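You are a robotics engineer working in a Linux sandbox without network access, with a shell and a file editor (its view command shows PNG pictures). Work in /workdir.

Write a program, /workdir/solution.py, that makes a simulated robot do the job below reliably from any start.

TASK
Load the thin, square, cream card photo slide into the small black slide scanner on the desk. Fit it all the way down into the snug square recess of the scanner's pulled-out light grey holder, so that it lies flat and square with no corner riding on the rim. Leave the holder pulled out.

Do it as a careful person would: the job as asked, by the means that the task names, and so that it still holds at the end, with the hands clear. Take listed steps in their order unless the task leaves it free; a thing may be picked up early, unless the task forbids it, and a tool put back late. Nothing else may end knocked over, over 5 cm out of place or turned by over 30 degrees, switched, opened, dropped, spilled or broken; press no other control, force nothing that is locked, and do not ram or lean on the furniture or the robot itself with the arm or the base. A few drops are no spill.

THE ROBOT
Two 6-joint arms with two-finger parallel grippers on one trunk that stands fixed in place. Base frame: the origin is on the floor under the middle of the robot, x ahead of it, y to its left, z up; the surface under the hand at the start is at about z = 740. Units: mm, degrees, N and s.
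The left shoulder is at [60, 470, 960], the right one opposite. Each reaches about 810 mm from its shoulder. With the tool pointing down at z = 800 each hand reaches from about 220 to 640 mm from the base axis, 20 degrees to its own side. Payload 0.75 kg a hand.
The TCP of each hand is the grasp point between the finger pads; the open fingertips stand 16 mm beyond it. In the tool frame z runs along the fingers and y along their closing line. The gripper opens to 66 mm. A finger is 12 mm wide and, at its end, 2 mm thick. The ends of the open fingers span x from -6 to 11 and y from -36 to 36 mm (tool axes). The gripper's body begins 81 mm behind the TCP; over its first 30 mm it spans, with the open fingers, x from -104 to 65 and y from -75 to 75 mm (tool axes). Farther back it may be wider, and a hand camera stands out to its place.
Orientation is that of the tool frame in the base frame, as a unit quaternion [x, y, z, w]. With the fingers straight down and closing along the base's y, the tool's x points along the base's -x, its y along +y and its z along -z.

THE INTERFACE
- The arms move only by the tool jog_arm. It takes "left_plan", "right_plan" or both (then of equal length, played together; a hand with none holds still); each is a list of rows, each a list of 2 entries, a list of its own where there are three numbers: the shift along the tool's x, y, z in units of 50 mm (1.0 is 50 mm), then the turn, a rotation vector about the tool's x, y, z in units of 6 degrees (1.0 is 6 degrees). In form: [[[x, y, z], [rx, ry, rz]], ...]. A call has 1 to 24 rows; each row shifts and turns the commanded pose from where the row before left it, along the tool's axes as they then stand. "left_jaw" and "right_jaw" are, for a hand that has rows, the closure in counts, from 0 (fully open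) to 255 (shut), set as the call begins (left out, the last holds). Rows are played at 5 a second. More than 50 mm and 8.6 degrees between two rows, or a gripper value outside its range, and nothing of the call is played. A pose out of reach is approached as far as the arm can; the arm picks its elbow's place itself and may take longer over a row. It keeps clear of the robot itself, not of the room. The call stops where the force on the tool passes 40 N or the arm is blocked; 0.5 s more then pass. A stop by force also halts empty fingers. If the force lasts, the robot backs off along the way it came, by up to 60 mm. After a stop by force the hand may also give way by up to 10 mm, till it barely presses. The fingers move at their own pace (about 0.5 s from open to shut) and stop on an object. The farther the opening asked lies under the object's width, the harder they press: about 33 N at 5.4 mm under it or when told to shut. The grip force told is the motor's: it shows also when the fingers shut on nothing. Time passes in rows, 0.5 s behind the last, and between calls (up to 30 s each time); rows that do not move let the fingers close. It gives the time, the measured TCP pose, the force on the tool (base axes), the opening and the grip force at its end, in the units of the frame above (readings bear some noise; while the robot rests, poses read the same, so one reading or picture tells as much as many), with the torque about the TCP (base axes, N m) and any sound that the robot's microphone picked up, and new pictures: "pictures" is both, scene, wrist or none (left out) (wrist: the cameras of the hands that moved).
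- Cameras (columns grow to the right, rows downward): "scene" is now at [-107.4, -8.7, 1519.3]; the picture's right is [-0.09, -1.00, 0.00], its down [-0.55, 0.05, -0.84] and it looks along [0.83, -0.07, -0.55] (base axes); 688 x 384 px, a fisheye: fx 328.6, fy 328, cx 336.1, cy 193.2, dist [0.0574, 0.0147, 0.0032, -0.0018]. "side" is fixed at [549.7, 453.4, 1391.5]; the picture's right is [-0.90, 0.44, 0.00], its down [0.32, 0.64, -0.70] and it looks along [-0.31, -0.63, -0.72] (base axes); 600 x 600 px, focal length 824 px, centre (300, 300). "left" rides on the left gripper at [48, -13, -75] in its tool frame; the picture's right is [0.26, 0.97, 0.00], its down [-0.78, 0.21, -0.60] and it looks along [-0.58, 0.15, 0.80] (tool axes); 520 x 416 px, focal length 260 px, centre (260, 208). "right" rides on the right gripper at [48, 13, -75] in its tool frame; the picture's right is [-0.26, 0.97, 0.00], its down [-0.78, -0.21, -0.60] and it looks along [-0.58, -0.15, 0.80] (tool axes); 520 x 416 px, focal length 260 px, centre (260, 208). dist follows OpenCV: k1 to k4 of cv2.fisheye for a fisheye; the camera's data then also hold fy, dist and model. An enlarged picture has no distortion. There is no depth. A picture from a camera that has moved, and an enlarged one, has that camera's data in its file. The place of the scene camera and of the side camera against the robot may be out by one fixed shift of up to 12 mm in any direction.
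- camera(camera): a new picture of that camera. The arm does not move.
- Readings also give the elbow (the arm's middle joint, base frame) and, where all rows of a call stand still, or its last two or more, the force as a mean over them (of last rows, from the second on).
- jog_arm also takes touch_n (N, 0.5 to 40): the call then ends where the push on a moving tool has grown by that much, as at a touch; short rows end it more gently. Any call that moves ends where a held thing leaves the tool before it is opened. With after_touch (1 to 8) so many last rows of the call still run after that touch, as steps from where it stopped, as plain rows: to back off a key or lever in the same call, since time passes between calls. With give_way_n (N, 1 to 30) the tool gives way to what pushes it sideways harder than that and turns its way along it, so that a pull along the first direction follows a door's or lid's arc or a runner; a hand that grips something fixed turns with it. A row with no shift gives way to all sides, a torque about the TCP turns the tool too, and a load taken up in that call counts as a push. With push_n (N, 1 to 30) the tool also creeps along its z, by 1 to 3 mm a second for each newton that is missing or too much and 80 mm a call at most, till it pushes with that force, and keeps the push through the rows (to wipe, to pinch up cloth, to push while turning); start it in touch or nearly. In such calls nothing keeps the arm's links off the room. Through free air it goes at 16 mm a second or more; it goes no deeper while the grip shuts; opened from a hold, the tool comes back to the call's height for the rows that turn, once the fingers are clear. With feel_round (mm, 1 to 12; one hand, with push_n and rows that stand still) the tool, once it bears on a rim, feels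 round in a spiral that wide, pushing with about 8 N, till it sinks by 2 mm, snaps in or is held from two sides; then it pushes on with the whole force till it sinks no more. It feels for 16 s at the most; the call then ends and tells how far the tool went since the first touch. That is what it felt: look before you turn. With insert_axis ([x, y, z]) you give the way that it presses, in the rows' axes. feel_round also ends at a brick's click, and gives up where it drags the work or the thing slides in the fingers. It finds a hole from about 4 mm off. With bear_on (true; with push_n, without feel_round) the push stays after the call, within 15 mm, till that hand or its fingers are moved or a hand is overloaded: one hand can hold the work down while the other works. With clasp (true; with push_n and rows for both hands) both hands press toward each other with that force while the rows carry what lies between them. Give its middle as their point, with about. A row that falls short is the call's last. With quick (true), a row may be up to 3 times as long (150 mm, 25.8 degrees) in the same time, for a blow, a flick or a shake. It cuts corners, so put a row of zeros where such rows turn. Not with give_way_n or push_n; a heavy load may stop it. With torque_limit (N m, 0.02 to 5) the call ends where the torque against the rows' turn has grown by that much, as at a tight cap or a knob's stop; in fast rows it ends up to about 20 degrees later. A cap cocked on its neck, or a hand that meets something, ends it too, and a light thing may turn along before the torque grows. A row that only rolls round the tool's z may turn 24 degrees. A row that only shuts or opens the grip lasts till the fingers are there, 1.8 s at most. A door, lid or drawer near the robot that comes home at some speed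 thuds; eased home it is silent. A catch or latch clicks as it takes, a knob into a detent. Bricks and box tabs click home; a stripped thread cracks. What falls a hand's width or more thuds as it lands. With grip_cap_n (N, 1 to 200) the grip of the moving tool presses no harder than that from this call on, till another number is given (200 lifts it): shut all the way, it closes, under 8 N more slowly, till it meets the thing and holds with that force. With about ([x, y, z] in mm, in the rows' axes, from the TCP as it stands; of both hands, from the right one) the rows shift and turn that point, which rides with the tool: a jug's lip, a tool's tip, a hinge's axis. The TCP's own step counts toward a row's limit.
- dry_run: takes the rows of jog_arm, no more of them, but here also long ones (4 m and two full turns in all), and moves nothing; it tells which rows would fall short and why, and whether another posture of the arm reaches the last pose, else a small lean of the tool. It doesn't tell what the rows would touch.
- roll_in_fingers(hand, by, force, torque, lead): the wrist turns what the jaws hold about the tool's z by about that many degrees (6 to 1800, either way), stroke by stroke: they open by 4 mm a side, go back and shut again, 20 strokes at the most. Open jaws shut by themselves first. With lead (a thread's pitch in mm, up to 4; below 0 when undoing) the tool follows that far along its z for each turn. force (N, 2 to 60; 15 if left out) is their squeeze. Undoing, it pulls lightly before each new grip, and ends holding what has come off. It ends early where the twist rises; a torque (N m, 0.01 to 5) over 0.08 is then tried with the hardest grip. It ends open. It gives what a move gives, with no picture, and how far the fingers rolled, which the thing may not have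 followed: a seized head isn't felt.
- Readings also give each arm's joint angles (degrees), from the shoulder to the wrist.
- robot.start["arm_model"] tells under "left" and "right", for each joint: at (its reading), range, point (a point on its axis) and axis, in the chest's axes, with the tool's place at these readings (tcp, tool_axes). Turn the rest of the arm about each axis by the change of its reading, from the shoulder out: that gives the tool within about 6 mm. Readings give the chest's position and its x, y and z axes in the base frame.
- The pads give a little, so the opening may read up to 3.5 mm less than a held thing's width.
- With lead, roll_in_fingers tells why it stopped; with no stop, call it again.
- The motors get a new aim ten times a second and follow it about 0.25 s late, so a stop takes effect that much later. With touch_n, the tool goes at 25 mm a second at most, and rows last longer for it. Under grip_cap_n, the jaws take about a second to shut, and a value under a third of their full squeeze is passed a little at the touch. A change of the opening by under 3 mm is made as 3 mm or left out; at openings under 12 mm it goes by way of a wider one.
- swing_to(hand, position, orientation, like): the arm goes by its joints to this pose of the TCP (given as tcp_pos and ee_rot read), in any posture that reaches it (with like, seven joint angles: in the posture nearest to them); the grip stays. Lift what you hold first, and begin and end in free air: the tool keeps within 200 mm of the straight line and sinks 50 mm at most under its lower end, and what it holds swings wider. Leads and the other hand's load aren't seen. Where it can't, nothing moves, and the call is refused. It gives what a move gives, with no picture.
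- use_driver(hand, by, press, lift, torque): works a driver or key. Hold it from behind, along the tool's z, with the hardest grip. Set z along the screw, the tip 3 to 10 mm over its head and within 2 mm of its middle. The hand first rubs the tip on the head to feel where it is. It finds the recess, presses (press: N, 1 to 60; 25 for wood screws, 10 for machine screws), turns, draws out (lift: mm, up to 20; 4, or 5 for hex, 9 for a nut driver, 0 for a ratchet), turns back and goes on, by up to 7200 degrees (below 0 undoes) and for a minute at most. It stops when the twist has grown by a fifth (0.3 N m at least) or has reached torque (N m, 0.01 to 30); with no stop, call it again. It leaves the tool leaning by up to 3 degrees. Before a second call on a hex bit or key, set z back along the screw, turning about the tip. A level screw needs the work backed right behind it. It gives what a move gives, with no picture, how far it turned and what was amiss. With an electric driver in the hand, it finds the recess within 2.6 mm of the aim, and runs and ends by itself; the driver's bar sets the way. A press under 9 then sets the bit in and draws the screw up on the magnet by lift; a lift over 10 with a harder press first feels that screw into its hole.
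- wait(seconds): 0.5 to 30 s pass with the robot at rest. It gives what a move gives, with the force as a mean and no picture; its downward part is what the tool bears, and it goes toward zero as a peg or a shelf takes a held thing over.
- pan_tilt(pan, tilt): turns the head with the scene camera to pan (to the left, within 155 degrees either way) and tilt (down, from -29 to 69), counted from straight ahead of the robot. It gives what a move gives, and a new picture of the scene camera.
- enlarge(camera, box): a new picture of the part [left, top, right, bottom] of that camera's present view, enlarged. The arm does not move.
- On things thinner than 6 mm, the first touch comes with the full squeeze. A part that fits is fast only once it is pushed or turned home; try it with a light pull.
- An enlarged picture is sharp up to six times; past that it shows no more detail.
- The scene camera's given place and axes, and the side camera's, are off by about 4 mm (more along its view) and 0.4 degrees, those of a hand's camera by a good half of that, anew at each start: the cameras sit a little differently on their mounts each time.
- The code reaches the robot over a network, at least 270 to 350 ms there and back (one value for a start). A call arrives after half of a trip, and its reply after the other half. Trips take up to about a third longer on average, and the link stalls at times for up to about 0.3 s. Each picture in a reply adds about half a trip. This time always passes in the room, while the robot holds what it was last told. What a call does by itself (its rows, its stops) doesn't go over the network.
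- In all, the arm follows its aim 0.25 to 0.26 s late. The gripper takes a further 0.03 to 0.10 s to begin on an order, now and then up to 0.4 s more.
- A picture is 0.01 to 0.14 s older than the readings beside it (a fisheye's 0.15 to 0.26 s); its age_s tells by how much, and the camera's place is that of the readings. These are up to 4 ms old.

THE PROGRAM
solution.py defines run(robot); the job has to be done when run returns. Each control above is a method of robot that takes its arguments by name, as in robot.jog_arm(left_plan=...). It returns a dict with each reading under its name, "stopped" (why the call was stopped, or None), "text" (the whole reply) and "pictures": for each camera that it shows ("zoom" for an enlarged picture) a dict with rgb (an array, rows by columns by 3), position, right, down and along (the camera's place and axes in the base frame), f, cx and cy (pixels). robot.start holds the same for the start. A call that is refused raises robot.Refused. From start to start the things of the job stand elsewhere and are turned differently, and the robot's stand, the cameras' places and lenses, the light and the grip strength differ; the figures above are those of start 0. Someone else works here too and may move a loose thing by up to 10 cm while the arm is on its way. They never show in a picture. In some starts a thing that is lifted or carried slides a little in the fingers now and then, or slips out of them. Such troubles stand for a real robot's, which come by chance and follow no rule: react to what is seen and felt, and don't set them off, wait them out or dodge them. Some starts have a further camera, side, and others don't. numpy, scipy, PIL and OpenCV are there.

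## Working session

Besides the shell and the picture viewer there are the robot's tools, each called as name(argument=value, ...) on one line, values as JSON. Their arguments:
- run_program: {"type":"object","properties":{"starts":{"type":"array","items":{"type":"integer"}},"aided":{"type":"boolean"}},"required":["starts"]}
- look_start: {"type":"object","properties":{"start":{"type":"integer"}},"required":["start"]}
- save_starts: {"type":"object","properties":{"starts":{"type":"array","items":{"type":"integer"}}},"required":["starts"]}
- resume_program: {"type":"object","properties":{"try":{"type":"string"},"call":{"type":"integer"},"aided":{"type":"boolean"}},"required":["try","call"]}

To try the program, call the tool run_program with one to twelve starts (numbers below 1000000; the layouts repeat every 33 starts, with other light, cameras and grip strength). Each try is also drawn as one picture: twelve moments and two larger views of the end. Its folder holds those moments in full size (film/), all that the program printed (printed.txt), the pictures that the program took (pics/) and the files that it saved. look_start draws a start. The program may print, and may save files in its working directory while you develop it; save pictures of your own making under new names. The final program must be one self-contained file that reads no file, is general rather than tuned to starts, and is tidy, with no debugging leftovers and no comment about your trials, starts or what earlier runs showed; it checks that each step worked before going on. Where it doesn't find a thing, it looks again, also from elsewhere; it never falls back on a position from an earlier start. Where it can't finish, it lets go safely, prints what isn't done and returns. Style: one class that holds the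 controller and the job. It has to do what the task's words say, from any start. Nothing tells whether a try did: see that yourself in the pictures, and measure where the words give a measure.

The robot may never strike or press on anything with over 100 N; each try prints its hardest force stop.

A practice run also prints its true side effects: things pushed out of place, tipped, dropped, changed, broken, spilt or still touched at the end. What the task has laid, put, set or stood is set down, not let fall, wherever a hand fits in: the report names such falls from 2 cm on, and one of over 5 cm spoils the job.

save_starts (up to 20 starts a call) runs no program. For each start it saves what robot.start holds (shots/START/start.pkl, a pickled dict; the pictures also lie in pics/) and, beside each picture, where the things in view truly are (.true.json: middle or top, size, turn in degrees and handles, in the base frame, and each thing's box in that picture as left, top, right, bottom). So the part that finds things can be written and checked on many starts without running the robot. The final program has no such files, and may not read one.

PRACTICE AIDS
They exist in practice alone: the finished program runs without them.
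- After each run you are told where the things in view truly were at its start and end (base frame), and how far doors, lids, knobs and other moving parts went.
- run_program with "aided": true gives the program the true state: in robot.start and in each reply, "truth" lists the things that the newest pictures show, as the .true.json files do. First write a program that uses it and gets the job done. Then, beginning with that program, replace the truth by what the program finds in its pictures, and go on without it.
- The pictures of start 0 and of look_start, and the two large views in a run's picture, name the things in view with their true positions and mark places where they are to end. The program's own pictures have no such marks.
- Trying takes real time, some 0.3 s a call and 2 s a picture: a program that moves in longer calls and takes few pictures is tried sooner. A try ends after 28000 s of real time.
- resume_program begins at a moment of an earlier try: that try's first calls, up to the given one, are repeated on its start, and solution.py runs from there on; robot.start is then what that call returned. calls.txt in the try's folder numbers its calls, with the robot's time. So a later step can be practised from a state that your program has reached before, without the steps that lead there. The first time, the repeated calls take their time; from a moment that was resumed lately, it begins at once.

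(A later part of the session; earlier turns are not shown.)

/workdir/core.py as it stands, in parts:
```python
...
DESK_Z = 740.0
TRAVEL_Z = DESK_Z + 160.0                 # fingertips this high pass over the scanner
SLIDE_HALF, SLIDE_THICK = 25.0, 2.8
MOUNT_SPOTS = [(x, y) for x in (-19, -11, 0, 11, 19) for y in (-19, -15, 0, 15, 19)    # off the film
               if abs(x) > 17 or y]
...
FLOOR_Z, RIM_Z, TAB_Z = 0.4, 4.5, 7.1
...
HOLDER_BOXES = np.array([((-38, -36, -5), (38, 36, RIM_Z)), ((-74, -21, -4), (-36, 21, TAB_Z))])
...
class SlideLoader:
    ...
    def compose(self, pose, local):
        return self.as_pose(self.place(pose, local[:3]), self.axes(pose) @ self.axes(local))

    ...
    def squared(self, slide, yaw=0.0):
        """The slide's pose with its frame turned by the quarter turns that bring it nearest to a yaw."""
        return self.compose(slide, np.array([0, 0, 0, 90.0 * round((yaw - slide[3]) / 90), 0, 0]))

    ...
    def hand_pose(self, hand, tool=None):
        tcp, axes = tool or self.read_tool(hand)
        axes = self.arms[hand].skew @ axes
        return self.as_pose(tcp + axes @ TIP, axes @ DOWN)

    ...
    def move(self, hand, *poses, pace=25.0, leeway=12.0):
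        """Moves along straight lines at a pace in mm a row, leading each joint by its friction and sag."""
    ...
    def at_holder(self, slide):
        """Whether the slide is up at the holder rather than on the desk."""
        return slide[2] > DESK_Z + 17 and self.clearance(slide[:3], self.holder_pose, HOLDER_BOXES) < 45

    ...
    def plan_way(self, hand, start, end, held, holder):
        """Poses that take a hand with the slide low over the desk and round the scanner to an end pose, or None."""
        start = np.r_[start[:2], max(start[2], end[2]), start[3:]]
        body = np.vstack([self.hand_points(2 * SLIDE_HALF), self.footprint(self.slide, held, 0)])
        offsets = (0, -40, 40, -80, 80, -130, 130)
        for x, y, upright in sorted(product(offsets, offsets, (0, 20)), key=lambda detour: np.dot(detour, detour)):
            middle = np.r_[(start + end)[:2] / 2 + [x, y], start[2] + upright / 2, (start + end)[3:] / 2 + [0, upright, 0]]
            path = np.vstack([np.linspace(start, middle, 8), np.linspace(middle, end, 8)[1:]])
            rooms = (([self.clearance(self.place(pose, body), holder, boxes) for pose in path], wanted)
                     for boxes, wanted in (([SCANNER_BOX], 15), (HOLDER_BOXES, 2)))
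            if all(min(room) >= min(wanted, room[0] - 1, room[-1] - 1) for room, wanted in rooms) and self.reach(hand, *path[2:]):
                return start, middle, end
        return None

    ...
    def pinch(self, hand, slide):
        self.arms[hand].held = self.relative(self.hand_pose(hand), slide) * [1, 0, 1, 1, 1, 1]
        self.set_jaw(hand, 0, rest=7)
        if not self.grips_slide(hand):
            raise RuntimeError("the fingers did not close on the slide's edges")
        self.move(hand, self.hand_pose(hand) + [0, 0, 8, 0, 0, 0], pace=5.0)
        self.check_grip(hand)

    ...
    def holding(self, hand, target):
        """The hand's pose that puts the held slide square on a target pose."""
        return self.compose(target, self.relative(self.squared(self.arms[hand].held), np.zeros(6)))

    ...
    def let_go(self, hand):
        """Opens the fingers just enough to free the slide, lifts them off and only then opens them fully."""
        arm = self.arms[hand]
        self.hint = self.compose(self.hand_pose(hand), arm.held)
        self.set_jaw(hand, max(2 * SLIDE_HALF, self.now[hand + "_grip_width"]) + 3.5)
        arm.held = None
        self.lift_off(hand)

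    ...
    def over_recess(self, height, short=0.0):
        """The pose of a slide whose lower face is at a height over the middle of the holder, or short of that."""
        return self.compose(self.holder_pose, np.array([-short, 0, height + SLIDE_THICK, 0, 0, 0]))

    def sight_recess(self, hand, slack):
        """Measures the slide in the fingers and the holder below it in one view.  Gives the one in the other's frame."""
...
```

```bash
cd /workdir && sed -n 820,1300p core.py
```

```text
            if lean and self.visit_holder(hand, guess, lean):
                return
        raise RuntimeError("the scanner's holder was not found")

    def visit_holder(self, hand, guess, lean):
        pose = self.above(guess, lean + 3, back=150, short=25)
        if not self.reach(hand, pose):
            return False
        self.travel(hand, pose)
        self.calibrate(hand)
        sightings = self.spot(self.wide_view(hand), self.holder, guess, 130)
        holder = self.measure(hand, self.holder, sightings[0][1], 15, 5.0) if sightings else None
        for back in (80, 35):
            lean = None if holder is None else self.plan_loading(hand, holder, 38)
            if lean is None:
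                return False
            self.holder_pose = holder
            self.move(hand, self.stand_off(hand, self.above(holder, lean, back), 35), pace=15.0)
            self.calibrate(hand)
            holder = self.measure(hand, self.holder, holder, 15, 3.0)
        if holder is None:
            return False
        self.loader, self.lean = hand, self.plan_loading(hand, holder, 38) or lean
        self.holder_pose, self.holder_skew, self.holder_in_doubt = holder, self.arms[hand].skew, False
        if self.holder_out is None or np.abs(self.relative(self.holder_out, holder)[[1, 3]]).max() > 10:
            self.holder_out = holder
        return True

    def choose_hand(self, slide):
        """The hand that is to deal with the slide, and its yaw and lean for that as far as they can be planned yet."""
        hands = [self.loader] if self.stowed else sorted(HANDS, key=lambda hand: self.stretch(hand, slide))
        ways = [(self.loader, [self.lean], 46)] + [(hand, LEANS, 33) for hand in hands]
        for hand, plan in chain(((hand, self.plan_grasp(hand, slide, self.holder_pose, *way)) for hand, *way in ways),
                                ((hand, self.plan_drag(hand, slide, self.holder_pose)) for hand in hands)):
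            if plan:
                return hand, self.compose(slide, plan[0])[3], plan[1]
        return hands[0], 0.0, 8.0

    def visit_slide(self, guess):
        """Looks at a place from above.  Gives the hand, and the slide and the holder as it sees them, or None."""
        guess = guess * [1, 1, 0, 1, 0, 0] + [0, 0, DESK_Z + SLIDE_THICK, 0, 0, 0]
        hand, yaw, lean = self.choose_hand(guess)
        pose = self.vantage(hand, guess, yaw, lean)
        if pose is None:
            return None
        self.travel(hand, pose)
        self.calibrate(hand)
        view = self.wide_view(hand)
        sightings = [(1.0, self.holder_pose)] if self.stowed else self.spot(view, self.holder, self.holder_pose, 60)
        holder = next((pose for _, pose in sightings if abs(self.wrap(pose[3] - self.holder_pose[3])) < 15), None)
        searches = []
        if holder is not None:
            self.hide_holder(view, holder)
            below = self.compose(holder * [1, 1, 1, 1, 0, 0], np.array([-25, 0, SLIDE_THICK - TRAY_HEIGHT, 0, 0, 0]))
            searches.append((below, 60, 5.0, 45))
        for search in [(pose, 15, 5.0) for _, pose in self.spot(view, self.slide, guess, 150)[:2]] + searches:
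            self.note_clutter(view, search[0])
            slide = self.measure(hand, self.slide, *search, below=holder)
            if slide is not None:
                return hand, slide, self.holder_pose if holder is None else self.beside(view, holder, slide)
        return None

    def beside(self, view, holder, slide):
        """The holder's pose from a view, put right for the hand's skew as now known and for the slide's height."""
        in_hand = (np.array([view.position, holder[:3]]) - view.pose[:3]) @ self.axes(view.pose)
        camera, middle = self.place(self.hand_pose(view.hand), in_hand)
        drop = slide[2] - SLIDE_THICK + TRAY_HEIGHT - camera[2]
        return np.r_[camera + (middle - camera) * drop / (middle[2] - camera[2]), holder[3], 0, 0]

    def find_slide(self):
        """Looks for the slide where it was last known to be, then all over the desk, then close by the holder."""
        known = [] if self.hint is None else [self.hint]
        guesses = chain(known, self.candidates(self.slide, with_start=not known), [self.over_recess(0, 60)])
        return next(filter(None, map(self.visit_slide, guesses)), None)

    # ------------------------------------------------------------------ handling

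    def close_in(self, hand, slide, holder, aim, lean, backs=(95, 45, 16)):
        """Nears an aim on the slide in stages, measuring the slide at each.  Gives the aim in the base frame."""
        beside = self.relative(slide, holder)
        high = self.above(self.compose(slide, aim), lean, 100)
        high[2] = self.hand_pose(hand)[2]
        way = [high] if self.reach(hand, high) > 25 else []
        for back in backs:
            self.move(hand, *way, self.above(self.compose(slide, aim), lean, back, -SLIDE_THICK), pace=min(25.0, back / 2))
            self.calibrate(hand)
            doubts = (20, 3.0) if back == backs[0] else (12, 1.5)
            way, seen = [], self.measure(hand, self.slide, slide, *doubts, below=self.compose(slide, beside))
            if seen is None:
                raise RuntimeError("the slide is no longer where it was")
            self.hint = slide = self.squared(seen, slide[3])
        return self.compose(slide, aim)

    def pick(self, hand, slide, lean):
        """Sets the fingertips down on the desk beside the slide, pinches its edges and lifts it."""
        if not self.arms[hand].calibrated:
            raise RuntimeError(f"the {hand} fingertips could not be made out")
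        self.touch_down(hand, self.above(slide, lean, lift=-1.0), 6.0)
        self.arms[hand].bare_spot = slide
        self.pinch(hand, slide)

    def pinch(self, hand, slide):
        self.arms[hand].held = self.relative(self.hand_pose(hand), slide) * [1, 0, 1, 1, 1, 1]
        self.set_jaw(hand, 0, rest=7)
        if not self.grips_slide(hand):
            raise RuntimeError("the fingers did not close on the slide's edges")
        self.move(hand, self.hand_pose(hand) + [0, 0, 8, 0, 0, 0], pace=5.0)
        self.check_grip(hand)

    def check_grip(self, hand, view=None):
        """Makes sure that the slide is in the fingers and measures how it sits there."""
        arm = self.arms[hand]
        if not self.grips_slide(hand):
            raise RuntimeError("the slide has slipped out of the fingers")
        view = view or self.close_up(hand, self.footprint(self.slide, self.compose(self.hand_pose(hand), arm.held), 10))
        result = self.locate(view, self.slide, self.compose(view.pose, arm.held), 12, 6.0)
        if result is None:
            raise RuntimeError("the slide cannot be made out in the fingers")
        arm.held = self.relative(view.pose, result.pose)
        self.hide(view, self.footprint(self.slide, result.pose, 2.5))

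    def holding(self, hand, target):
        """The hand's pose that puts the held slide square on a target pose."""
        return self.compose(target, self.relative(self.squared(self.arms[hand].held), np.zeros(6)))

    def carry(self, hand, end, holder):
        way = self.plan_way(hand, self.hand_pose(hand), end, self.arms[hand].held, holder)
        if way is None:
            raise RuntimeError("there is no clear way for the slide")
        self.move(hand, *way, pace=16.0)

    def set_down(self, hand, spot, holder):
        """Lays the held slide on a spot of the desk."""
        self.carry(hand, self.holding(hand, spot + [0, 0, 20, 0, 0, 0]), holder)
        self.check_grip(hand)
        self.touch_down(hand, self.holding(hand, spot + [0, 0, 2, 0, 0, 0]), 20.0)
        self.let_go(hand)

    def let_go(self, hand):
        """Opens the fingers just enough to free the slide, lifts them off and only then opens them fully."""
        arm = self.arms[hand]
        self.hint = self.compose(self.hand_pose(hand), arm.held)
        self.set_jaw(hand, max(2 * SLIDE_HALF, self.now[hand + "_grip_width"]) + 3.5)
        arm.held = None
        self.lift_off(hand)

    def lift_off(self, hand):
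        self.move(hand, self.hand_pose(hand) + [0, 0, 22, 0, 0, 0], pace=5.0)
        self.set_jaw(hand, OPEN)

    def drag(self, hand, slide, holder, aim, lean, shift):
        """Rests the shut fingertips on the slide's mount and draws it over the desk by a shift."""
        spot = self.close_in(hand, slide, holder, aim, lean, backs=(95, 45))
        self.set_jaw(hand, 0, rest=12)
        self.move(hand, self.above(spot, lean, back=10), pace=10.0)
        self.touch_down(hand, self.above(spot, lean, lift=1.5), 6.0)
        pressed = self.hand_pose(hand) - [0, 0, 7, 0, 0, 0]
        self.hint = self.hint + shift
        self.move(hand, pressed, pressed + shift, pace=4.0, leeway=25.0)
        self.lift_off(hand)

    def over_recess(self, height, short=0.0):
        """The pose of a slide whose lower face is at a height over the middle of the holder, or short of that."""
        return self.compose(self.holder_pose, np.array([-short, 0, height + SLIDE_THICK, 0, 0, 0]))

    def sight_recess(self, hand, slack):
        """Measures the slide in the fingers and the holder below it in one view.  Gives the one in the other's frame."""
        slide = self.compose(self.hand_pose(hand), self.arms[hand].held)
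        view = self.close_up(hand, np.vstack([self.footprint(self.slide, slide, 6),
                                              self.footprint(self.holder, self.holder_pose, 4 + slack / 1.5)]))
        self.check_grip(hand, view)
        result = self.locate(view, self.holder, self.holder_pose, slack, 0.7, least_seen=0.12)
        if result is None:
            self.holder_in_doubt = True
            raise RuntimeError("the holder is not where it was")
        self.holder_pose = self.level(view, result.pose)
        return self.relative(self.holder_pose, self.compose(view.pose, self.arms[hand].held))

    def load(self, holder):
        """Lines the held slide up by sight, lowers it to the mouth of the recess and lets go.

        The fingertips stay just above the rim: the recess leaves them no room to open, and they would catch in it.
        """
        hand = self.loader
        self.arms[hand].skew = self.holder_skew
        self.carry(hand, self.stand_off(hand, self.holding(hand, self.over_recess(TAB_Z + 9)), 45), holder)
        self.sight_recess(hand, 20)
        self.move(hand, self.holding(hand, self.over_recess(TAB_Z + 9, 8)), pace=8.0)
        self.sight_recess(hand, 12)
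        for attempt in range(8):
            for height in (RIM_Z + 6.0, RIM_Z + 1.5):
                self.move(hand, self.holding(hand, self.over_recess(height)), pace=3.0)
                off = self.squared(self.sight_recess(hand, 6)) - [0, 0, height + SLIDE_THICK, 0, 0, 0]
            if np.all(np.abs(off[:4]) < np.array([2.2, 1.6, 1.5, 1.5]) + 0.15 * attempt):
                return self.let_go(hand)
        raise RuntimeError("the slide could not be lined up with the recess")

    def approach_holder(self, pose):
        """Takes the empty loading hand to a pose over the holder."""
        hand = self.loader
        if np.linalg.norm(self.hand_pose(hand)[:3] - pose[:3]) > 60:
            self.arms[hand].skew = self.holder_skew
            self.travel(hand, self.above(self.holder_pose, self.lean + 3, back=150, short=25))
        self.move(hand, pose, pace=15.0)

    def sight_seat(self, pose, guesses):
        """Moves the loading hand to a pose and looks for the slide on the holder.  Gives its pose there, or None."""
        self.approach_holder(pose)
        view = self.close_up(self.loader, self.footprint(self.holder, self.holder_pose, 25))
        fits = filter(None, (self.locate(view, self.slide, *guess) for guess in guesses))
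        slide = next((fit for fit in fits if fit.support > 0.75), None)
        if slide is None or self.relative(self.holder_pose, slide.pose)[2] < -6:
            return None
        self.hide(view, self.footprint(self.slide, slide.pose, 1.5))
        holder = self.locate(view, self.holder, self.holder_pose, 15, 0.7, least_seen=0.15)
        if holder is None:
            self.holder_in_doubt = True
            raise RuntimeError("the holder is not where it was")
        self.holder_pose = self.level(view, holder.pose)
        seat = self.relative(holder.pose, slide.pose)
        self.hint = self.compose(self.holder_pose, seat)
        return self.squared(seat)

    def inspect(self):
        """The slide's pose in the holder's frame if it lies on the holder, else None."""
        self.arms[self.loader].skew = self.holder_skew
        pose = self.stand_off(self.loader, self.above(self.holder_pose, self.lean, 40), 30)
        return self.sight_seat(pose, [(self.over_recess(FLOOR_Z), 12, 3.0), (self.over_recess(RIM_Z, 10), 35, 8.0, 45),
                                      (self.over_recess(TAB_Z, 50), 35, 8.0, 45)])

    def lies_in_recess(self, seat):
        """Whether a slide with this pose in the holder's frame lies flat on the floor of the recess."""
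        corners = np.abs(self.footprint(self.slide, seat, 0)[:, :2])
        return (np.all(corners < RECESS + 2.5) and seat[2] < FLOOR_Z + SLIDE_THICK + 1.6
                and np.all(np.abs(seat[4:]) < [3.5, 2.2]))

    def take_off(self, seat):
        """Takes a slide that lies askew on the holder and lays it on the desk."""
        hand = self.loader
        opening = np.interp(np.abs(seat[:2]).max(), [3.0, 10.0], [2 * SLIDE_HALF + 3.5, 2 * SLIDE_HALF + 9])
        plan = self.plan_grasp(hand, self.compose(self.holder_pose, seat), self.holder_pose,
                               self.lean + np.arange(0, 25, 6), 26, opening)
        if plan is None:
            raise RuntimeError("the slide cannot be pinched where it lies on the holder")
        aim, lean = plan
        spot = self.plan_staging(hand, self.holder_pose, self.holder_pose, lean)
        self.set_jaw(hand, opening)
        slide = self.compose(self.compose(self.holder_pose, seat), aim)
        for back in (25, 10):
            seat = self.sight_seat(self.above(slide, lean, back), [(slide, 8, 3.0)])
            if seat is None:
                raise RuntimeError("the slide is no longer where it was")
            slide = self.squared(self.compose(self.holder_pose, seat), slide[3])
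        short = np.clip(-150 * self.axes(slide)[2, 0], -10, 10)      # a tilted slide is pinched nearer its high end
        self.move(hand, self.above(slide, lean, lift=-SLIDE_THICK - 0.5, short=short), pace=3.0)
        self.arms[hand].bare_spot = spot
        self.pinch(hand, slide)
        self.move(hand, self.hand_pose(hand) + [0, 0, 6, 0, 0, 0], pace=5.0)
        self.set_down(hand, spot, self.holder_pose)

    def shift_holder(self, start, end):
        """Slides the holder by its tab; start and end tell how far in it stands from its measured pose."""
        hand, way = self.loader, self.plan_shift(start, end)
        if way is None:
            raise RuntimeError("the holder's tab is out of reach")
        grip, last = way
        self.approach_holder(grip + [0, 0, 30, 0, 0, 0])
        self.move(hand, grip, pace=8.0)
        self.set_jaw(hand, 0, rest=7)
        if abs(self.now[hand + "_grip_width"] - TAB_WIDTH) > 4:
            raise RuntimeError("the fingers did not close on the holder's tab")
        self.stowed = max(end, 0.0)
        self.move(hand, self.hand_pose(hand) + last - grip, pace=3.0)
        self.set_jaw(hand, OPEN)
        self.lift_off(hand)

    def uncover(self):
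        """Pushes the holder in for a moment and draws the slide out into the open, if it lay below."""
        self.shift_holder(0.0, STOW)
        self.holder_in_doubt = True
        seen = self.visit_slide(self.over_recess(0, 10))
        plan = seen and self.plan_drag(*seen)
        if not plan:
            raise RuntimeError("the slide cannot be got at" if seen else "the slide was not found")
        self.hint = seen[1]
        self.drag(*seen, *plan)

    # ------------------------------------------------------------------ the job

    def fetch(self):
        """Finds the slide and loads it or, where that cannot be done in one go, brings it to a better place."""
        seen = self.find_slide()
        if seen is None:
            return self.uncover()
        hand, slide, holder = seen
        self.hint = self.compose(self.holder_pose, self.relative(holder, slide))
        if self.at_holder(self.hint):
            return None
        if self.clearance(np.r_[slide[:2], holder[2]], holder, HOLDER_BOXES) < 1:
            return self.uncover()
        plan = self.plan_grasp(hand, slide, holder, [self.lean], 38) if hand == self.loader else None
        if plan:
            self.pick(hand, self.close_in(hand, slide, holder, *plan), self.lean)
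            return self.load(holder)
        plan = self.plan_grasp(hand, slide, holder, LEANS, 28)
        if plan:
            spot = self.plan_staging(hand, slide, holder, plan[1])
            slide = self.close_in(hand, slide, holder, *plan)
            self.pick(hand, slide, plan[1])
            return self.set_down(hand, np.r_[spot[:2], slide[2], spot[3:]], holder)
        plan = self.plan_drag(hand, slide, holder)
        if plan is None:
            raise RuntimeError("the fingers cannot get at the slide")
        return self.drag(hand, slide, holder, *plan)

    def pushed_in(self):
        """How far the holder was last seen to stand in from where it was found."""
        return self.stowed + self.relative(self.holder_out, self.holder_pose)[0]

    def step(self):
        """Takes the job one step on from what is seen now; tells whether the slide lies in the recess."""
        if self.stowed:
            self.shift_holder(self.stowed, 0.0)
        if self.holder_in_doubt:
            self.find_holder()
        self.seat = self.inspect() if self.hint is not None and self.at_holder(self.hint) else None
        if self.pushed_in() > 4.5 and self.plan_shift(0.0, -self.pushed_in()):
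            self.shift_holder(0.0, -self.pushed_in())
            self.holder_in_doubt = True
        elif self.seat is None:
            self.fetch()
        elif not self.lies_in_recess(self.seat):
            self.take_off(self.seat)
        else:
            return True
        return False

    def free_hand(self, hand):
        """Gets a hand empty, open and out of the way.  A slide that it still holds is laid down."""
        arm = self.arms[hand]
        if arm.held is not None and self.grips_slide(hand):
            spot, arm.bare_spot = arm.bare_spot, None
            if spot is None:
                self.touch_down(hand, self.hand_pose(hand), 60.0)
            else:
                self.set_down(hand, spot, self.holder_pose)
        if arm.held is not None:
            self.let_go(hand)
        self.park(hand)
        if self.now[hand + "_grip_width"] < OPEN - 2:
            self.set_jaw(hand, OPEN)

    def withdraw(self):
        for hand in sorted(HANDS, key=lambda hand: self.arms[hand].parked):
            self.free_hand(hand)
        return True

    def attempt(self, action):
        """Runs an action and tells whether it came to a good end.  After trouble the hands are first withdrawn."""
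        try:
            if self.troubled:
                self.withdraw()
                self.troubled = False
            return action()
        except (RuntimeError, ValueError, cv2.error, self.robot.Refused) as trouble:
            print("Trouble:", trouble)
            self.troubled = True
            return False

    def work(self):
        seated = any(self.attempt(self.step) for _ in range(MOST_STEPS))
        clear = any(self.attempt(self.withdraw) for _ in range(4))
        faults = [fault for fault, found in (
            ("the slide does not lie in the recess", not seated),
            ("the slide lies flat in the recess, but not square", seated and abs(self.seat[3]) > 5),
            ("the holder is not fully pulled out", self.holder_out is not None and self.pushed_in() > 8),
            ("the hands could not be withdrawn", not clear)) if found]
        print(f"Not done: {'; '.join(faults)}." if faults else "The slide lies flat and square in the recess.")


def run(robot):
    SlideLoader(robot).work()
```

```bash
cd /workdir && cat dev.py && cat build.sh tr.sh res.sh && ./tr.sh 039_start184 'OFF|Trouble|load|set_down|carry' 170 | head -70
```

```text
import pickle, traceback
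np.set_printoptions(precision=1, suppress=True, linewidth=200)
class Dev(SlideLoader):
    log = []; lines = []
    def say(self, *a):
        self.lines.append(f"{self.now['clock']:6.1f} " + ' '.join(str(x) for x in a))
    def truth(self):
        for t in self.now.get('truth', []):
            if t['name'] == 'beach slide': return (t['centre'], t['yaw'], t['tilt'], t['foot_top_z'])
    def keep(self, v, tag):
        import inspect
        v.entry = dict(kind='view', tag=tag + ' ' + '<'.join(f.function for f in inspect.stack()[2:5] if f.function not in ('measure',)), fits=[], calls=[],
                       view=SimpleNamespace(**{k: (x.copy() if hasattr(x, 'copy') else x) for k, x in vars(v).items() if k != 'channels'}), truth=self.now.get('truth'))
        v.entry['view'].hidden = v.hidden; v.index = len(self.log)
        self.log.append(v.entry); return v
    def close_up(self, hand, points): return self.keep(super().close_up(hand, points), hand[0])
    def wide_view(self, hand): return self.keep(super().wide_view(hand), hand[0] + ' wide')
    def locate(self, view, thing, guess, slack, tilt, twist=15, **k):
        hidden = view.hidden.copy(); cam = (view.position.copy(), view.axes.copy()); k['twist'] = twist
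        r = super().locate(view, thing, guess, slack, tilt, **k)
        if hasattr(view, 'entry'):
            view.entry['calls'].append(dict(name=thing.name, guess=guess.copy(), slack=slack, tilt=tilt, k=k, hidden=np.packbits(hidden), cam=cam, pose=None if r is None else r.pose.copy()))
            if r: view.entry['fits'].append((r.edges, r.good))
        self.say(f" [{getattr(view,'index','')}] locate", thing.name, None if r is None else f"{r.pose} d{r.pose-guess} seen {r.seen:.2f} sup {r.support:.2f} {r.colour:.2f} hand {self.relative(r.pose, view.pose)}")
        return r
    def spot(self, view, thing, middle, radius):
        r = super().spot(view, thing, middle, radius)
        self.say(f" [{getattr(view,'index','')}] spot", thing.name, view.hand, [f"{s:.2f} {p[:4]}" for s, p in r]); return r
    def level(self, view, pose):
        r = super().level(view, pose); self.lines[-1] += f' skew {np.degrees(self.rotvec(self.arms[view.hand].skew))[:2]}'; return r
    def calibrate(self, hand):
        was = self.arms[hand].calibrated; super().calibrate(hand)
        if not was: self.say('calibrate', hand, self.arms[hand].calibrated, self.arms[hand].mount)
    def move(self, hand, *poses, **k):
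        super().move(hand, *poses, **k)
        self.say('move', hand[0], poses[-1], 'err', self.hand_pose(hand) - poses[-1], 'elbow %.0f' % self.now[hand + '_joint angles'][3])
    def play(self, hand, targets, rest=2, **o):
        try: super().play(hand, targets, rest, **o)
        finally:
            extra = [l for l in self.now['text'].split('\n') if not l.startswith(('left_', 'right_', 'chest', 'head', 'clock')) and 'allow a turn' not in l]
            if extra: self.say('TEXT', len(targets), extra, [k for k in self.now if not k.startswith(('left_', 'right_', 'chest', 'head', 'clock'))])
    def swing(self, hand, pose):
        super().swing(hand, pose); self.say('swing', hand[0], pose, self.now['stopped'] or '')
    def touch_down(self, hand, pose, deepest):
        super().touch_down(hand, pose, deepest); self.say('touch', self.hand_pose(hand) - pose, self.now.get(hand + '_mean force'))
    def set_jaw(self, hand, opening, **k):
        super().set_jaw(hand, opening, **k); self.say('jaw', opening, self.now[hand + '_grip_width'], self.now[hand + '_gripper_force'], self.truth())
    def plan_grasp(self, hand, *a):
        r = super().plan_grasp(hand, *a); self.say('plan_grasp', hand, len(a[2]), a[3:], r); return r
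    def sight_recess(self, hand, slack):
        r = super().sight_recess(hand, slack); self.say('OFF', r, 'F', self.now.get(hand + '_mean force'), self.truth()); return r
    def sight_seat(self, *a):
        r = super().sight_seat(*a); self.say('SEAT', r, 'pushed %.1f' % self.relative(self.holder_out, self.holder_pose)[0], self.truth()); return r
    def plan_drag(self, hand, *a):
        r = super().plan_drag(hand, *a); self.say('plan_drag', hand, r); return r
    def check_grip(self, hand, *a):
        super().check_grip(hand, *a); self.say('HELD', self.arms[hand].held)
    def attempt(self, action):
        def logged():
            try: return action()
            except Exception as e:
                self.say('TROUBLE', repr(e)[:150], [f.name for f in traceback.extract_tb(e.__traceback__)][1:], self.truth()); raise
        return super().attempt(logged)
    def free_hand(self, hand):
        try: super().free_hand(hand)
        except Exception as e:
            self.say('TROUBLE in free_hand', repr(e)[:150], [f.name for f in traceback.extract_tb(e.__traceback__)][1:], self.truth()); raise
    def drag(self, *a): self.say('DRAG', a[0], *a[3:]); super().drag(*a)
    def take_off(self, *a): self.say('TAKEOFF', *a); super().take_off(*a)
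    def shift_holder(self, *a): self.say('PULL', *a); super().shift_holder(*a)
    def set_down(self, hand, spot, holder): self.say('SETDOWN', hand, spot); super().set_down(hand, spot, holder)
EXPERIMENT

def run(robot):
    d = Dev(robot)
    try: d.work()
    except Exception: d.say(traceback.format_exc()); print(traceback.format_exc()[-300:])
    pickle.dump(d.log, open('log.pkl', 'wb')); open('trace.txt', 'w').write('\n'.join(d.lines) + '\n')
#!/bin/bash
cd /workdir
python3 - "$1" <<'P'
import sys
e=open(sys.argv[1]).read() if sys.argv[1] else ''
open('solution.py','w').write(open('core.py').read().replace('colour=colour)','colour=colour, edges=edges, good=good)')+open('dev.py').read().replace('EXPERIMENT\n',e))
P
#!/bin/bash
# tr.sh run pattern
grep -E "$2" runs/$1/trace.txt | sed -E 's/ +/ /g; s/\[ /[/g; s/\.0([],)])/\1/g; s/ d\[[^]]*\]//' | cut -c1-${3:-170}
#!/bin/bash
# res.sh NNN : one line of events per run
for d in runs/$1_start*; do echo -n "${d#runs/$1_start}: "; grep -oE 'TROUBLE [A-Za-z]*\(.{0,50}|DRAG|TAKEOFF|PULL|SETDOWN|Traceback' $d/trace.txt | sed -E 's/TROUBLE [A-Za-z]*\(.//; s/stopped in row [0-9]+ .(l|r).*the held.*/slip-\1/; s/the slide is no longer.*/moved/' | tr '\n' ';'; echo -n " OFFs $(grep -c OFF $d/trace.txt)"; echo; done
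 93.4 OFF [-47.9 -1.7 20.9 89.9 0.4 -0.5] F [12.03, -19.16, -5.36] ([386, 49, 779], -90, 1, [777, 782])
 96.5 OFF [-6.3 4.2 15. 88.8 0.6 1.2] F [-14.31, 17.74, 1.87] ([424, 54, 775], -90, 1, [773, 777])
 99.0 OFF [0.6 0.8 10.4 90.9 -0.3 -1. ] F [-13.86, 19.25, 2.44] ([431, 51, 772], -89, 2, [769, 775])
 101.2 OFF [-0.5 0.6 6. 90.2 -0.9 0.8] F [-14.62, 17.87, 3.07] ([429, 51, 768], -90, 1, [766, 770])
 103.6 OFF [0.3 0. 14.3 90.1 0.3 -1. ] F [15.57, -19.1, -5.3] ([430, 50, 776], -90, 2, [773, 778])
 106.1 OFF [-0.8 0.5 5.8 90.2 -0.6 1. ] F [-15.27, 18.11, 2.66] ([429, 51, 768], -90, 1, [766, 770])
 108.5 OFF [-0.4 -0.4 13. 90.2 0.4 -0.7] F [12.64, -14.89, -6.45] ([430, 50, 774], -90, 2, [772, 777])
 110.8 OFF [-0.9 0.2 5.6 90.4 -0.6 0.8] F [-15.08, 18.38, 2.19] ([429, 50, 768], -90, 1, [766, 770])
 113.3 OFF [0. -0.4 13.8 90.1 0.5 -1. ] F [16.28, -19.66, -5.48] ([430, 50, 775], -90, 2, [773, 778])
 115.6 OFF [-1.2 0.7 6.4 90.3 -0.7 0.9] F [-14.76, 18.11, 2.32] ([428, 51, 768], -90, 1, [766, 770])
 118.0 OFF [-0.8 0.1 13.9 90. 0.5 -0.9] F [15.77, -19.18, -5.93] ([429, 50, 775], -90, 2, [773, 778])
 120.2 OFF [-1.8 0.2 4.9 90.2 -0.7 1. ] F [-15.26, 18.84, 2.19] ([428, 50, 767], -90, 1, [765, 769])
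 122.6 OFF [-0.9 -0.6 14.2 89.9 0.4 -1.2] F [16.22, -19.72, -5.49] ([429, 50, 776], -90, 2, [773, 778])
 125.1 OFF [-1.2 0.8 4.7 90.2 -0.6 0.8] F [-15.39, 18.36, 2.26] ([428, 51, 767], -90, 1, [765, 769])
 127.5 OFF [-0.5 -0.4 13.3 90.1 0.4 -0.8] F [11.46, -13.41, -6.23] ([430, 50, 775], -90, 2, [772, 777])
 129.7 OFF [-0.7 0.4 5.7 90.3 -0.7 0.8] F [-15.52, 18.47, 2.28] ([429, 51, 768], -90, 1, [766, 770])
 132.1 OFF [1.3 -0.5 15.2 90. 0.5 -0.8] F [15.22, -19.14, -5.48] ([431, 50, 777], -90, 2, [774, 779])
 134.6 OFF [0.5 0.2 6. 90.2 -0.7 0.6] F [-15.32, 18.47, 2.43] ([430, 50, 768], -90, 1, [766, 770])
 134.6 TROUBLE RuntimeError('the slide could not be lined up with the recess') ['step', 'fetch', 'load'] ([430, 50, 768], -90, 1, [766, 770])
 138.7 TROUBLE in free_hand RuntimeError('the left hand did not get to [315. -27. 759. 3. -11. -0.]') ['free_hand', 'set_down', 'set_down', 'carry', 'move', 'move'] ([325
```

```bash
cd /workdir && awk '$1>=90 && $1<=140' runs/039_start184/trace.txt | sed -E 's/ +/ /g; s/\[ /[/g; s/\.0([],)])/\1/g; s/ d\[[^]]*\]//' | cut -c1-200 | grep -E 'move|HELD|holder' | head -40; for r in 037 038 039; do ./res.sh $r; done
```

```text
 93.4 move l [385.1 52.4 776.8 3.1 -10.8 0. ] err [-0.2 -0.8 1.3 -0.2 -0.2 -0.1] elbow 78
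 93.4 HELD [-0.2 0.1 2.4 89.7 0.3 10.7]
 93.4 [23] locate holder [432.1 55.5 759. 2.6 0.2 0. ] seen 0.48 sup 0.91 1.00 hand [-47.3 -1.8 18.5 0.3 -11.2 -0.1] skew [1.2 0.6]
 96.5 move l [424.8 55.1 775.7 2.9 -10.7 0.3] err [-0.5 1. -1.2 -0.4 -0. 0. ] elbow 71
 96.5 HELD [-0.5 0.2 3.5 89.1 1. 11.8]
 96.5 [24] locate holder [429.5 52.4 762.1 2.8 -0.2 0.1] seen 0.44 sup 1.00 1.00 hand [-5.1 4. 11.7 -0.2 -10.6 0.2] skew [1.1 0.8]
 99.0 move l [430.6 52.3 772.1 3.8 -11.9 0.8] err [-0.5 0.7 -1.4 -0. 0.2 -0.2] elbow 68
 99.0 HELD [-0.1 0.1 2.4 89.8 0.5 10.8]
 99.0 [25] locate holder [429.2 52.1 762. 2.7 0.1 -0. ] seen 0.34 sup 0.98 1.00 hand [1.2 0.7 8.1 1.1 -11.8 0.7] skew [1.1 0.7]
 101.2 move l [429.7 52.1 768.5 3. -10.8 0.4] err [-1.2 0.9 -1.7 -0.2 0.2 0.2] elbow 68
 101.2 HELD [0.5 0.2 1.9 90. -0.2 11.4]
 101.2 [26] locate holder [429.3 52.2 762.2 2.7 -0.1 -0.1] seen 0.52 sup 0.99 1.00 hand [-0.6 0.4 4. 0.1 -10.6 0.7] skew [1.2 0.8]
 103.6 move l [429.1 52.1 773.6 2.8 -11.4 -0.3] err [0.6 -0.1 1.1 0.3 -0.1 0. ] elbow 69
 103.6 HELD [-0. 0.1 2.3 89.8 0.2 10.7]
 103.6 [27] locate holder [428.9 52.2 762. 2.7 0.1 -0. ] seen 0.34 sup 0.98 1.00 hand [0.8 -0.1 12.1 0.4 -11.8 -0.2] skew [1.2 0.7]
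 106.1 move l [429.4 52.1 768.6 2.9 -10.7 0.1] err [-1.1 0.6 -2.2 -0.1 0.1 0.3] elbow 68
 106.1 HELD [0.4 0.1 1.9 89.9 -0.2 11.4]
 106.1 [28] locate holder [429.3 52. 762.3 2.7 -0.1 -0. ] seen 0.52 sup 1.00 1.00 hand [-0.8 0.4 3.9 0.2 -10.5 0.4] skew [1.2 0.8]
 108.5 move l [429.2 51.9 773.6 2.8 -11.4 -0.2] err [0. -0.3 -0.4 0.4 0.1 -0.1] elbow 69
 108.5 HELD [-0.1 0.1 2.3 89.8 0.1 10.8]
 108.5 [29] locate holder [428.9 52.2 762.2 2.7 0.1 0. ] seen 0.35 sup 0.98 1.00 hand [0.1 -0.5 10.7 0.5 -11.5 -0.3] skew [1.2 0.7]
 110.8 move l [429.5 52.1 768.7 2.9 -10.8 0.1] err [-1.4 0.2 -2.2 0.1 0.2 0.2] elbow 68
 110.8 HELD [0.5 0.2 1.9 89.9 -0.2 11.4]
 110.8 [30] locate holder [429.4 52.2 762. 2.7 -0.1 -0. ] seen 0.52 sup 0.99 1.00 hand [-1. 0. 3.7 0.3 -10.5 0.4] skew [1.3 0.8]
 113.3 move l [429.2 52. 773.4 2.8 -11.4 -0.2] err [0.5 -0.3 0.7 0.4 -0.2 -0.2] elbow 70
 113.3 HELD [-0.1 0.1 2.3 89.8 0.2 10.7]
 113.3 [31] locate holder [428.9 52.2 762. 2.7 0.1 0. ] seen 0.34 sup 1.00 1.00 hand [0.6 -0.5 11.5 0.4 -11.7 -0.4] skew [1.3 0.7]
 115.6 move l [429.4 52.1 768.6 2.9 -10.7 0.1] err [-1.3 0.8 -1.2 -0.1 0.1 0.3] elbow 69
 115.6 HELD [0.4 0.2 1.9 89.9 -0.3 11.4]
 115.6 [32] locate holder [429.4 52.3 762.1 2.7 -0.1 -0. ] seen 0.53 sup 0.99 1.00 hand [-1.3 0.6 4.4 0.2 -10.4 0.4] skew [1.3 0.8]
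 118.0 move l [429.3 52.2 773.4 2.8 -11.4 -0.3] err [-0.6 0. 0.8 0.2 -0.1 0. ] elbow 70
 118.0 HELD [-0.1 0.1 2.3 89.8 0.2 10.7]
 118.0 [33] locate holder [428.8 52.3 761.9 2.7 0.1 0. ] seen 0.34 sup 1.00 1.00 hand [-0.2 -0.1 11.6 0.3 -11.6 -0.3] skew [1.3 0.7]
 120.2 move l [429.4 52.2 768.5 3. -10.7 0.2] err [-1.9 0.4 -2.8 -0.1 0.2 0.2] elbow 68
 120.2 HELD [0.5 0.1 1.9 89.9 -0.2 11.4]
 120.2 [34] locate holder [429.3 52.1 762.3 2.7 -0.1 -0. ] seen 0.52 sup 0.99 1.00 hand [-1.9 0.1 2.9 0.2 -10.4 0.5] skew [1.3 0.8]
 122.6 move l [429.2 52. 773.7 2.8 -11.4 -0.2] err [-0.4 -0.4 0.9 0. -0.3 -0.1] elbow 70
 122.6 HELD [-0.1 0.1 2.3 89.8 0.1 10.7]
 122.6 [35] locate holder [428.9 52.3 762. 2.7 0.1 0. ] seen 0.36 sup 0.99 1.00 hand [-0.3 -0.7 12. 0.2 -11.9 -0.4] skew [1.3 0.7]
 125.1 move l [429.5 52.2 768.5 2.9 -10.7 0.1] err [-1.5 0.9 -2.9 -0.1 0.1 0.3] elbow 69
166: SETDOWN; OFFs 5
167: SETDOWN; OFFs 4
170: DRAG;moved;PULL;DRAG;PULL;DRAG; OFFs 6
172: SETDOWN; OFFs 3
179: DRAG;SETDOWN; OFFs 5
182: SETDOWN; OFFs 4
188: SETDOWN;the holder is not where it was') ['step', 'fetch';SETDOWN;PULL; OFFs 4
189: SETDOWN;slip-r;DRAG;slip-l;DRAG; OFFs 3
190: SETDOWN;moved;PULL; OFFs 5
191: SETDOWN;moved; OFFs 5
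192: SETDOWN;moved;SETDOWN; OFFs 4
196: SETDOWN;slip-r;moved;SETDOWN; OFFs 4
168: SETDOWN;the holder is not where it was') ['step', 'fetch';SETDOWN; OFFs 5
169: SETDOWN; OFFs 4
174: moved;SETDOWN; OFFs 4
175: SETDOWN; OFFs 6
178: SETDOWN;slip-r;SETDOWN; OFFs 4
180: SETDOWN; OFFs 6
188: SETDOWN; OFFs 6
190: SETDOWN; OFFs 6
191: SETDOWN; OFFs 4
192: SETDOWN;slip-l;DRAG;slip-l; OFFs 4
165: SETDOWN;moved;DRAG; OFFs 4
168: SETDOWN; OFFs 4
171: moved;SETDOWN; OFFs 4
176: moved;SETDOWN;slip-l;TAKEOFF;SETDOWN; OFFs 5
183: moved;SETDOWN; OFFs 10
184: moved;SETDOWN;the slide could not be lined up with the recess');SETDOWN;the fingers did not close on the slide's edges") ;the fingers did not close on the slide's edges") ;the fingers did not close on the slide's edges") ;stopped in row 5 (left hand): the force on the to;stopped in row 5 (left hand): the force on the to;stopped in row 5 (left hand): the force on the to;the fingers did not close on the slide's edges") ;the fingers did not close on the slide's edges") ;the fingers did not close on the slide's edges") ;the fingers did not close on the slide's edges") ;the fingers did not close on the slide's edges") ;the fingers did not close on the slide's edges") ;the fingers did not close on the slide's edges") ;DRAG;moved;DRAG;moved;PULL;the fingers did not close on the holder's tab") [;PULL;the fingers did not close on the holder's tab") [;PULL;the fingers did not close on the holder's tab") [;PULL;the fingers did not close on the holder's tab") [; OFFs 18
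185: SETDOWN; OFFs 4
186: SETDOWN;slip-l;DRAG; OFFs 4
187: SETDOWN;moved;DRAG; OFFs 4
193: SETDOWN; OFFs 8
```

```bash
cd /workdir && cat > an_z.py <<'E'
import glob,re,numpy as np
zs=[]
for f in sorted(glob.glob('runs/03[0-9]_start*/trace.txt')):
    L=open(f).read().split('\n')
    for i,l in enumerate(L):
        if 'spot slide' in l and ('left' in l or 'right' in l) and i+1<len(L) and 'locate slide [' in L[i+1]:
            v=re.search(r'locate slide \[([^\]]*)\]',L[i+1]).group(1).split()
            zs.append((float(v[2]),f.split('/')[1],l[:7],v[:2],v[4:]))
zs.sort()
z=np.array([a[0] for a in zs]);print(len(z),np.percentile(z,[0,1,5,50,95,99,100]))
for a in zs[-32:]:print(a)
E
python3 an_z.py
```

```text
224 [735.7   737.446 739.415 742.5   762.61  765.354 767.1  ]
(745.2, '038_start191', '  22.1 ', ['419.8', '-63.5'], ['0.8', '-1.2'])
(745.4, '035_start133', ' 173.2 ', ['363.1', '88.1'], ['1.5', '-0.7'])
(745.5, '035_start133', ' 248.9 ', ['363.2', '88.9'], ['1.5', '-0.6'])
(745.5, '039_start187', '  77.8 ', ['391.5', '-28.8'], ['0.6', '0.2'])
(745.6, '034_start132', '  36.5 ', ['404.9', '-132.1'], ['-0.2', '0.1'])
(745.7, '030_start130', '  74.0 ', ['625.', '-138.3'], ['0.6', '0.2'])
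(745.7, '037_start166', '  62.1 ', ['370.4', '-10.9'], ['0.3', '-0.7'])
(745.7, '039_start171', '  21.2 ', ['402.2', '-127.4'], ['2.4', '0.'])
(746.1, '032_start5', ' 315.0 ', ['438.', '119.3'], ['-0.6', '0.8'])
(746.1, '034_start132', '  21.4 ', ['357.7', '-111.3'], ['-4.2', '0.5'])
(746.2, '037_start170', ' 212.6 ', ['461.5', '113.5'], ['-0.7', '0.5'])
(746.2, '039_start187', '  62.7 ', ['319.8', '-58.3'], ['-0.4', '0.2'])
(746.5, '035_start132', '  21.2 ', ['357.8', '-111.2'], ['-4.1', '0.6'])
(746.7, '034_start133', '  82.6 ', ['384.', '-24.6'], ['1.4', '-0.6'])
(747.5, '035_start133', '  97.2 ', ['401.', '-13.5'], ['-0.4', '-1.2'])
(748.5, '032_start5', ' 231.9 ', ['465.8', '109.'], ['-0.4', '0.9'])
(751.6, '039_start184', ' 510.0 ', ['431.8', '23.8'], ['-3.6', '2.2'])
(751.9, '039_start184', ' 602.2 ', ['442.5', '7.2'], ['1.3', '-2.'])
(761.5, '039_start184', ' 419.2 ', ['417.4', '-34.8'], ['-0.4', '-0.'])
(762.1, '039_start184', ' 467.2 ', ['435.6', '-32.6'], ['-0.2', '0.3'])
(762.7, '039_start184', ' 450.0 ', ['419.7', '-24.'], ['-1.2', '0.'])
(762.8, '039_start184', ' 153.9 ', ['318.1', '-9.3'], ['-0.7', '3.1'])
(764.2, '039_start184', ' 235.5 ', ['345.8', '-33.2'], ['0.3', '0.6'])
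(764.4, '039_start184', ' 181.0 ', ['328.', '-15.1'], ['0.3', '0.6'])
(764.4, '039_start184', ' 208.3 ', ['335.', '-23.4'], ['0.4', '0.6'])
(765.0, '039_start184', ' 263.9 ', ['373.7', '-78.3'], ['-0.', '-0.1'])
(765.1, '039_start184', ' 331.8 ', ['401.', '-87.'], ['0.4', '0.5'])
(765.2, '039_start184', ' 250.7 ', ['363.2', '-57.5'], ['-0.', '-0.4'])
(765.2, '039_start184', ' 304.7 ', ['395.', '-95.1'], ['0.4', '0.5'])
(765.4, '039_start184', ' 277.6 ', ['391.8', '-103.1'], ['0.9', '-0.2'])
(766.1, '039_start184', ' 390.2 ', ['424.9', '-31.6'], ['-0.1', '-0.6'])
(767.1, '039_start184', ' 359.9 ', ['412.2', '-69.1'], ['-0.8', '-0.8'])
```

```bash
cd /workdir && cp core.py core_v4.py && python3 - <<'E'
s=open('core.py').read()
def rep(a,b):
    global s
    assert s.count(a)==1,(s.count(a),a)
    s=s.replace(a,b)
rep('''        for attempt in range(8):
            for height in (RIM_Z + 6.0, RIM_Z + 1.5):
                self.move(hand, self.holding(hand, self.over_recess(height)), pace=3.0)
                off = self.squared(self.sight_recess(hand, 6)) - [0, 0, height + SLIDE_THICK, 0, 0, 0]
            if np.all(np.abs(off[:4]) < np.array([2.2, 1.6, 1.5, 1.5]) + 0.15 * attempt):
                return self.let_go(hand)
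        raise RuntimeError("the slide could not be lined up with the recess")
''','''        mouth, bias = np.array([0, 0, RIM_Z + 1.5 + SLIDE_THICK, 0, 0, 0]), np.zeros(6)
        for attempt in range(8):
            self.move(hand, self.holding(hand, self.over_recess(RIM_Z + 6.0)), pace=3.0)
            self.sight_recess(hand, 6)
            self.move(hand, self.holding(hand, self.compose(self.holder_pose, mouth - bias)), pace=3.0)
            miss = (self.squared(self.sight_recess(hand, 6)) - mouth)[:4]
            if np.all(np.abs(miss) < np.array([2.2, 1.6, 1.5, 1.5]) + 0.15 * attempt):
                return self.let_go(hand)
            bias[:4] = np.clip(bias[:4] + 0.6 * miss, -3.5, [3.5, 3.5, 2.0, 3.5])      # the arm misses alike each time
        raise RuntimeError("the slide could not be lined up with the recess")
''')
rep('''        """Lays the held slide on a spot of the desk."""
''','''        """Lays the held slide on a spot of the desk.  From the holder it is first lifted clear."""
        slide = self.compose(self.hand_pose(hand), self.arms[hand].held)
        lift = self.over_recess(TAB_Z + 9)[2] - slide[2]
        if self.at_holder(slide) and lift > 0:
            self.move(hand, self.hand_pose(hand) + [0, 0, lift, 0, 0, 0], pace=5.0)
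''')
rep('''        self.pinch(hand, slide)
        self.move(hand, self.hand_pose(hand) + [0, 0, 6, 0, 0, 0], pace=5.0)
''','''        self.pinch(hand, slide)
''')
rep('''(HOLDER_BOXES, 2)))''','''(HOLDER_BOXES, 4)))''')
rep('''        if self.at_holder(self.hint):
            return None
''','''        if self.hint[2] > RAISED_Z:
            self.holder_in_doubt |= not self.at_holder(self.hint)
            return None
''')
rep('''        return slide[2] > DESK_Z + 17 and self.clearance''','''        return slide[2] > RAISED_Z and self.clearance''')
rep('''SLIDE_HALF, SLIDE_THICK = 25.0, 2.8
''','''RAISED_Z = DESK_Z + 17.0                  # a slide that lies this high lies on the holder
SLIDE_HALF, SLIDE_THICK = 25.0, 2.8
''')
open('core.py','w').write(s)
E
cat exp_askew.py; awk 'length>120{print FILENAME": "FNR": "length}' core.py
```

```text
    spoiled = False
    def load(self, holder):
        if self.spoiled: return super().load(holder)
        hand = self.loader
        rng = np.random.default_rng(int(abs(sum(self.robot.start['left_tcp_pos'])) * 100 + self.robot.start['pictures']['left']['rgb'].sum()))
        self.arms[hand].skew = self.holder_skew
        self.carry(hand, self.stand_off(hand, self.holding(hand, self.over_recess(TAB_Z + 7)), 45), holder)
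        self.sight_recess(hand, 20)
        off = np.array([rng.uniform(-22, 10), rng.uniform(-9, 9), 0, rng.uniform(-15, 15), 0, 0])
        self.move(hand, self.holding(hand, self.compose(self.over_recess(TAB_Z + 4), off)), pace=8.0)
        self.spoiled = True
        self.set_jaw(hand, OPEN)
        self.say('PULL off', off)
        raise RuntimeError('dropped on purpose')
core.py: 117: 121
core.py: 385: 122
core.py: 432: 122
core.py: 466: 124
core.py: 510: 125
core.py: 549: 121
core.py: 559: 125
core.py: 716: 123
core.py: 743: 126
core.py: 761: 123
core.py: 765: 130
core.py: 794: 134
core.py: 905: 123
core.py: 991: 121
```

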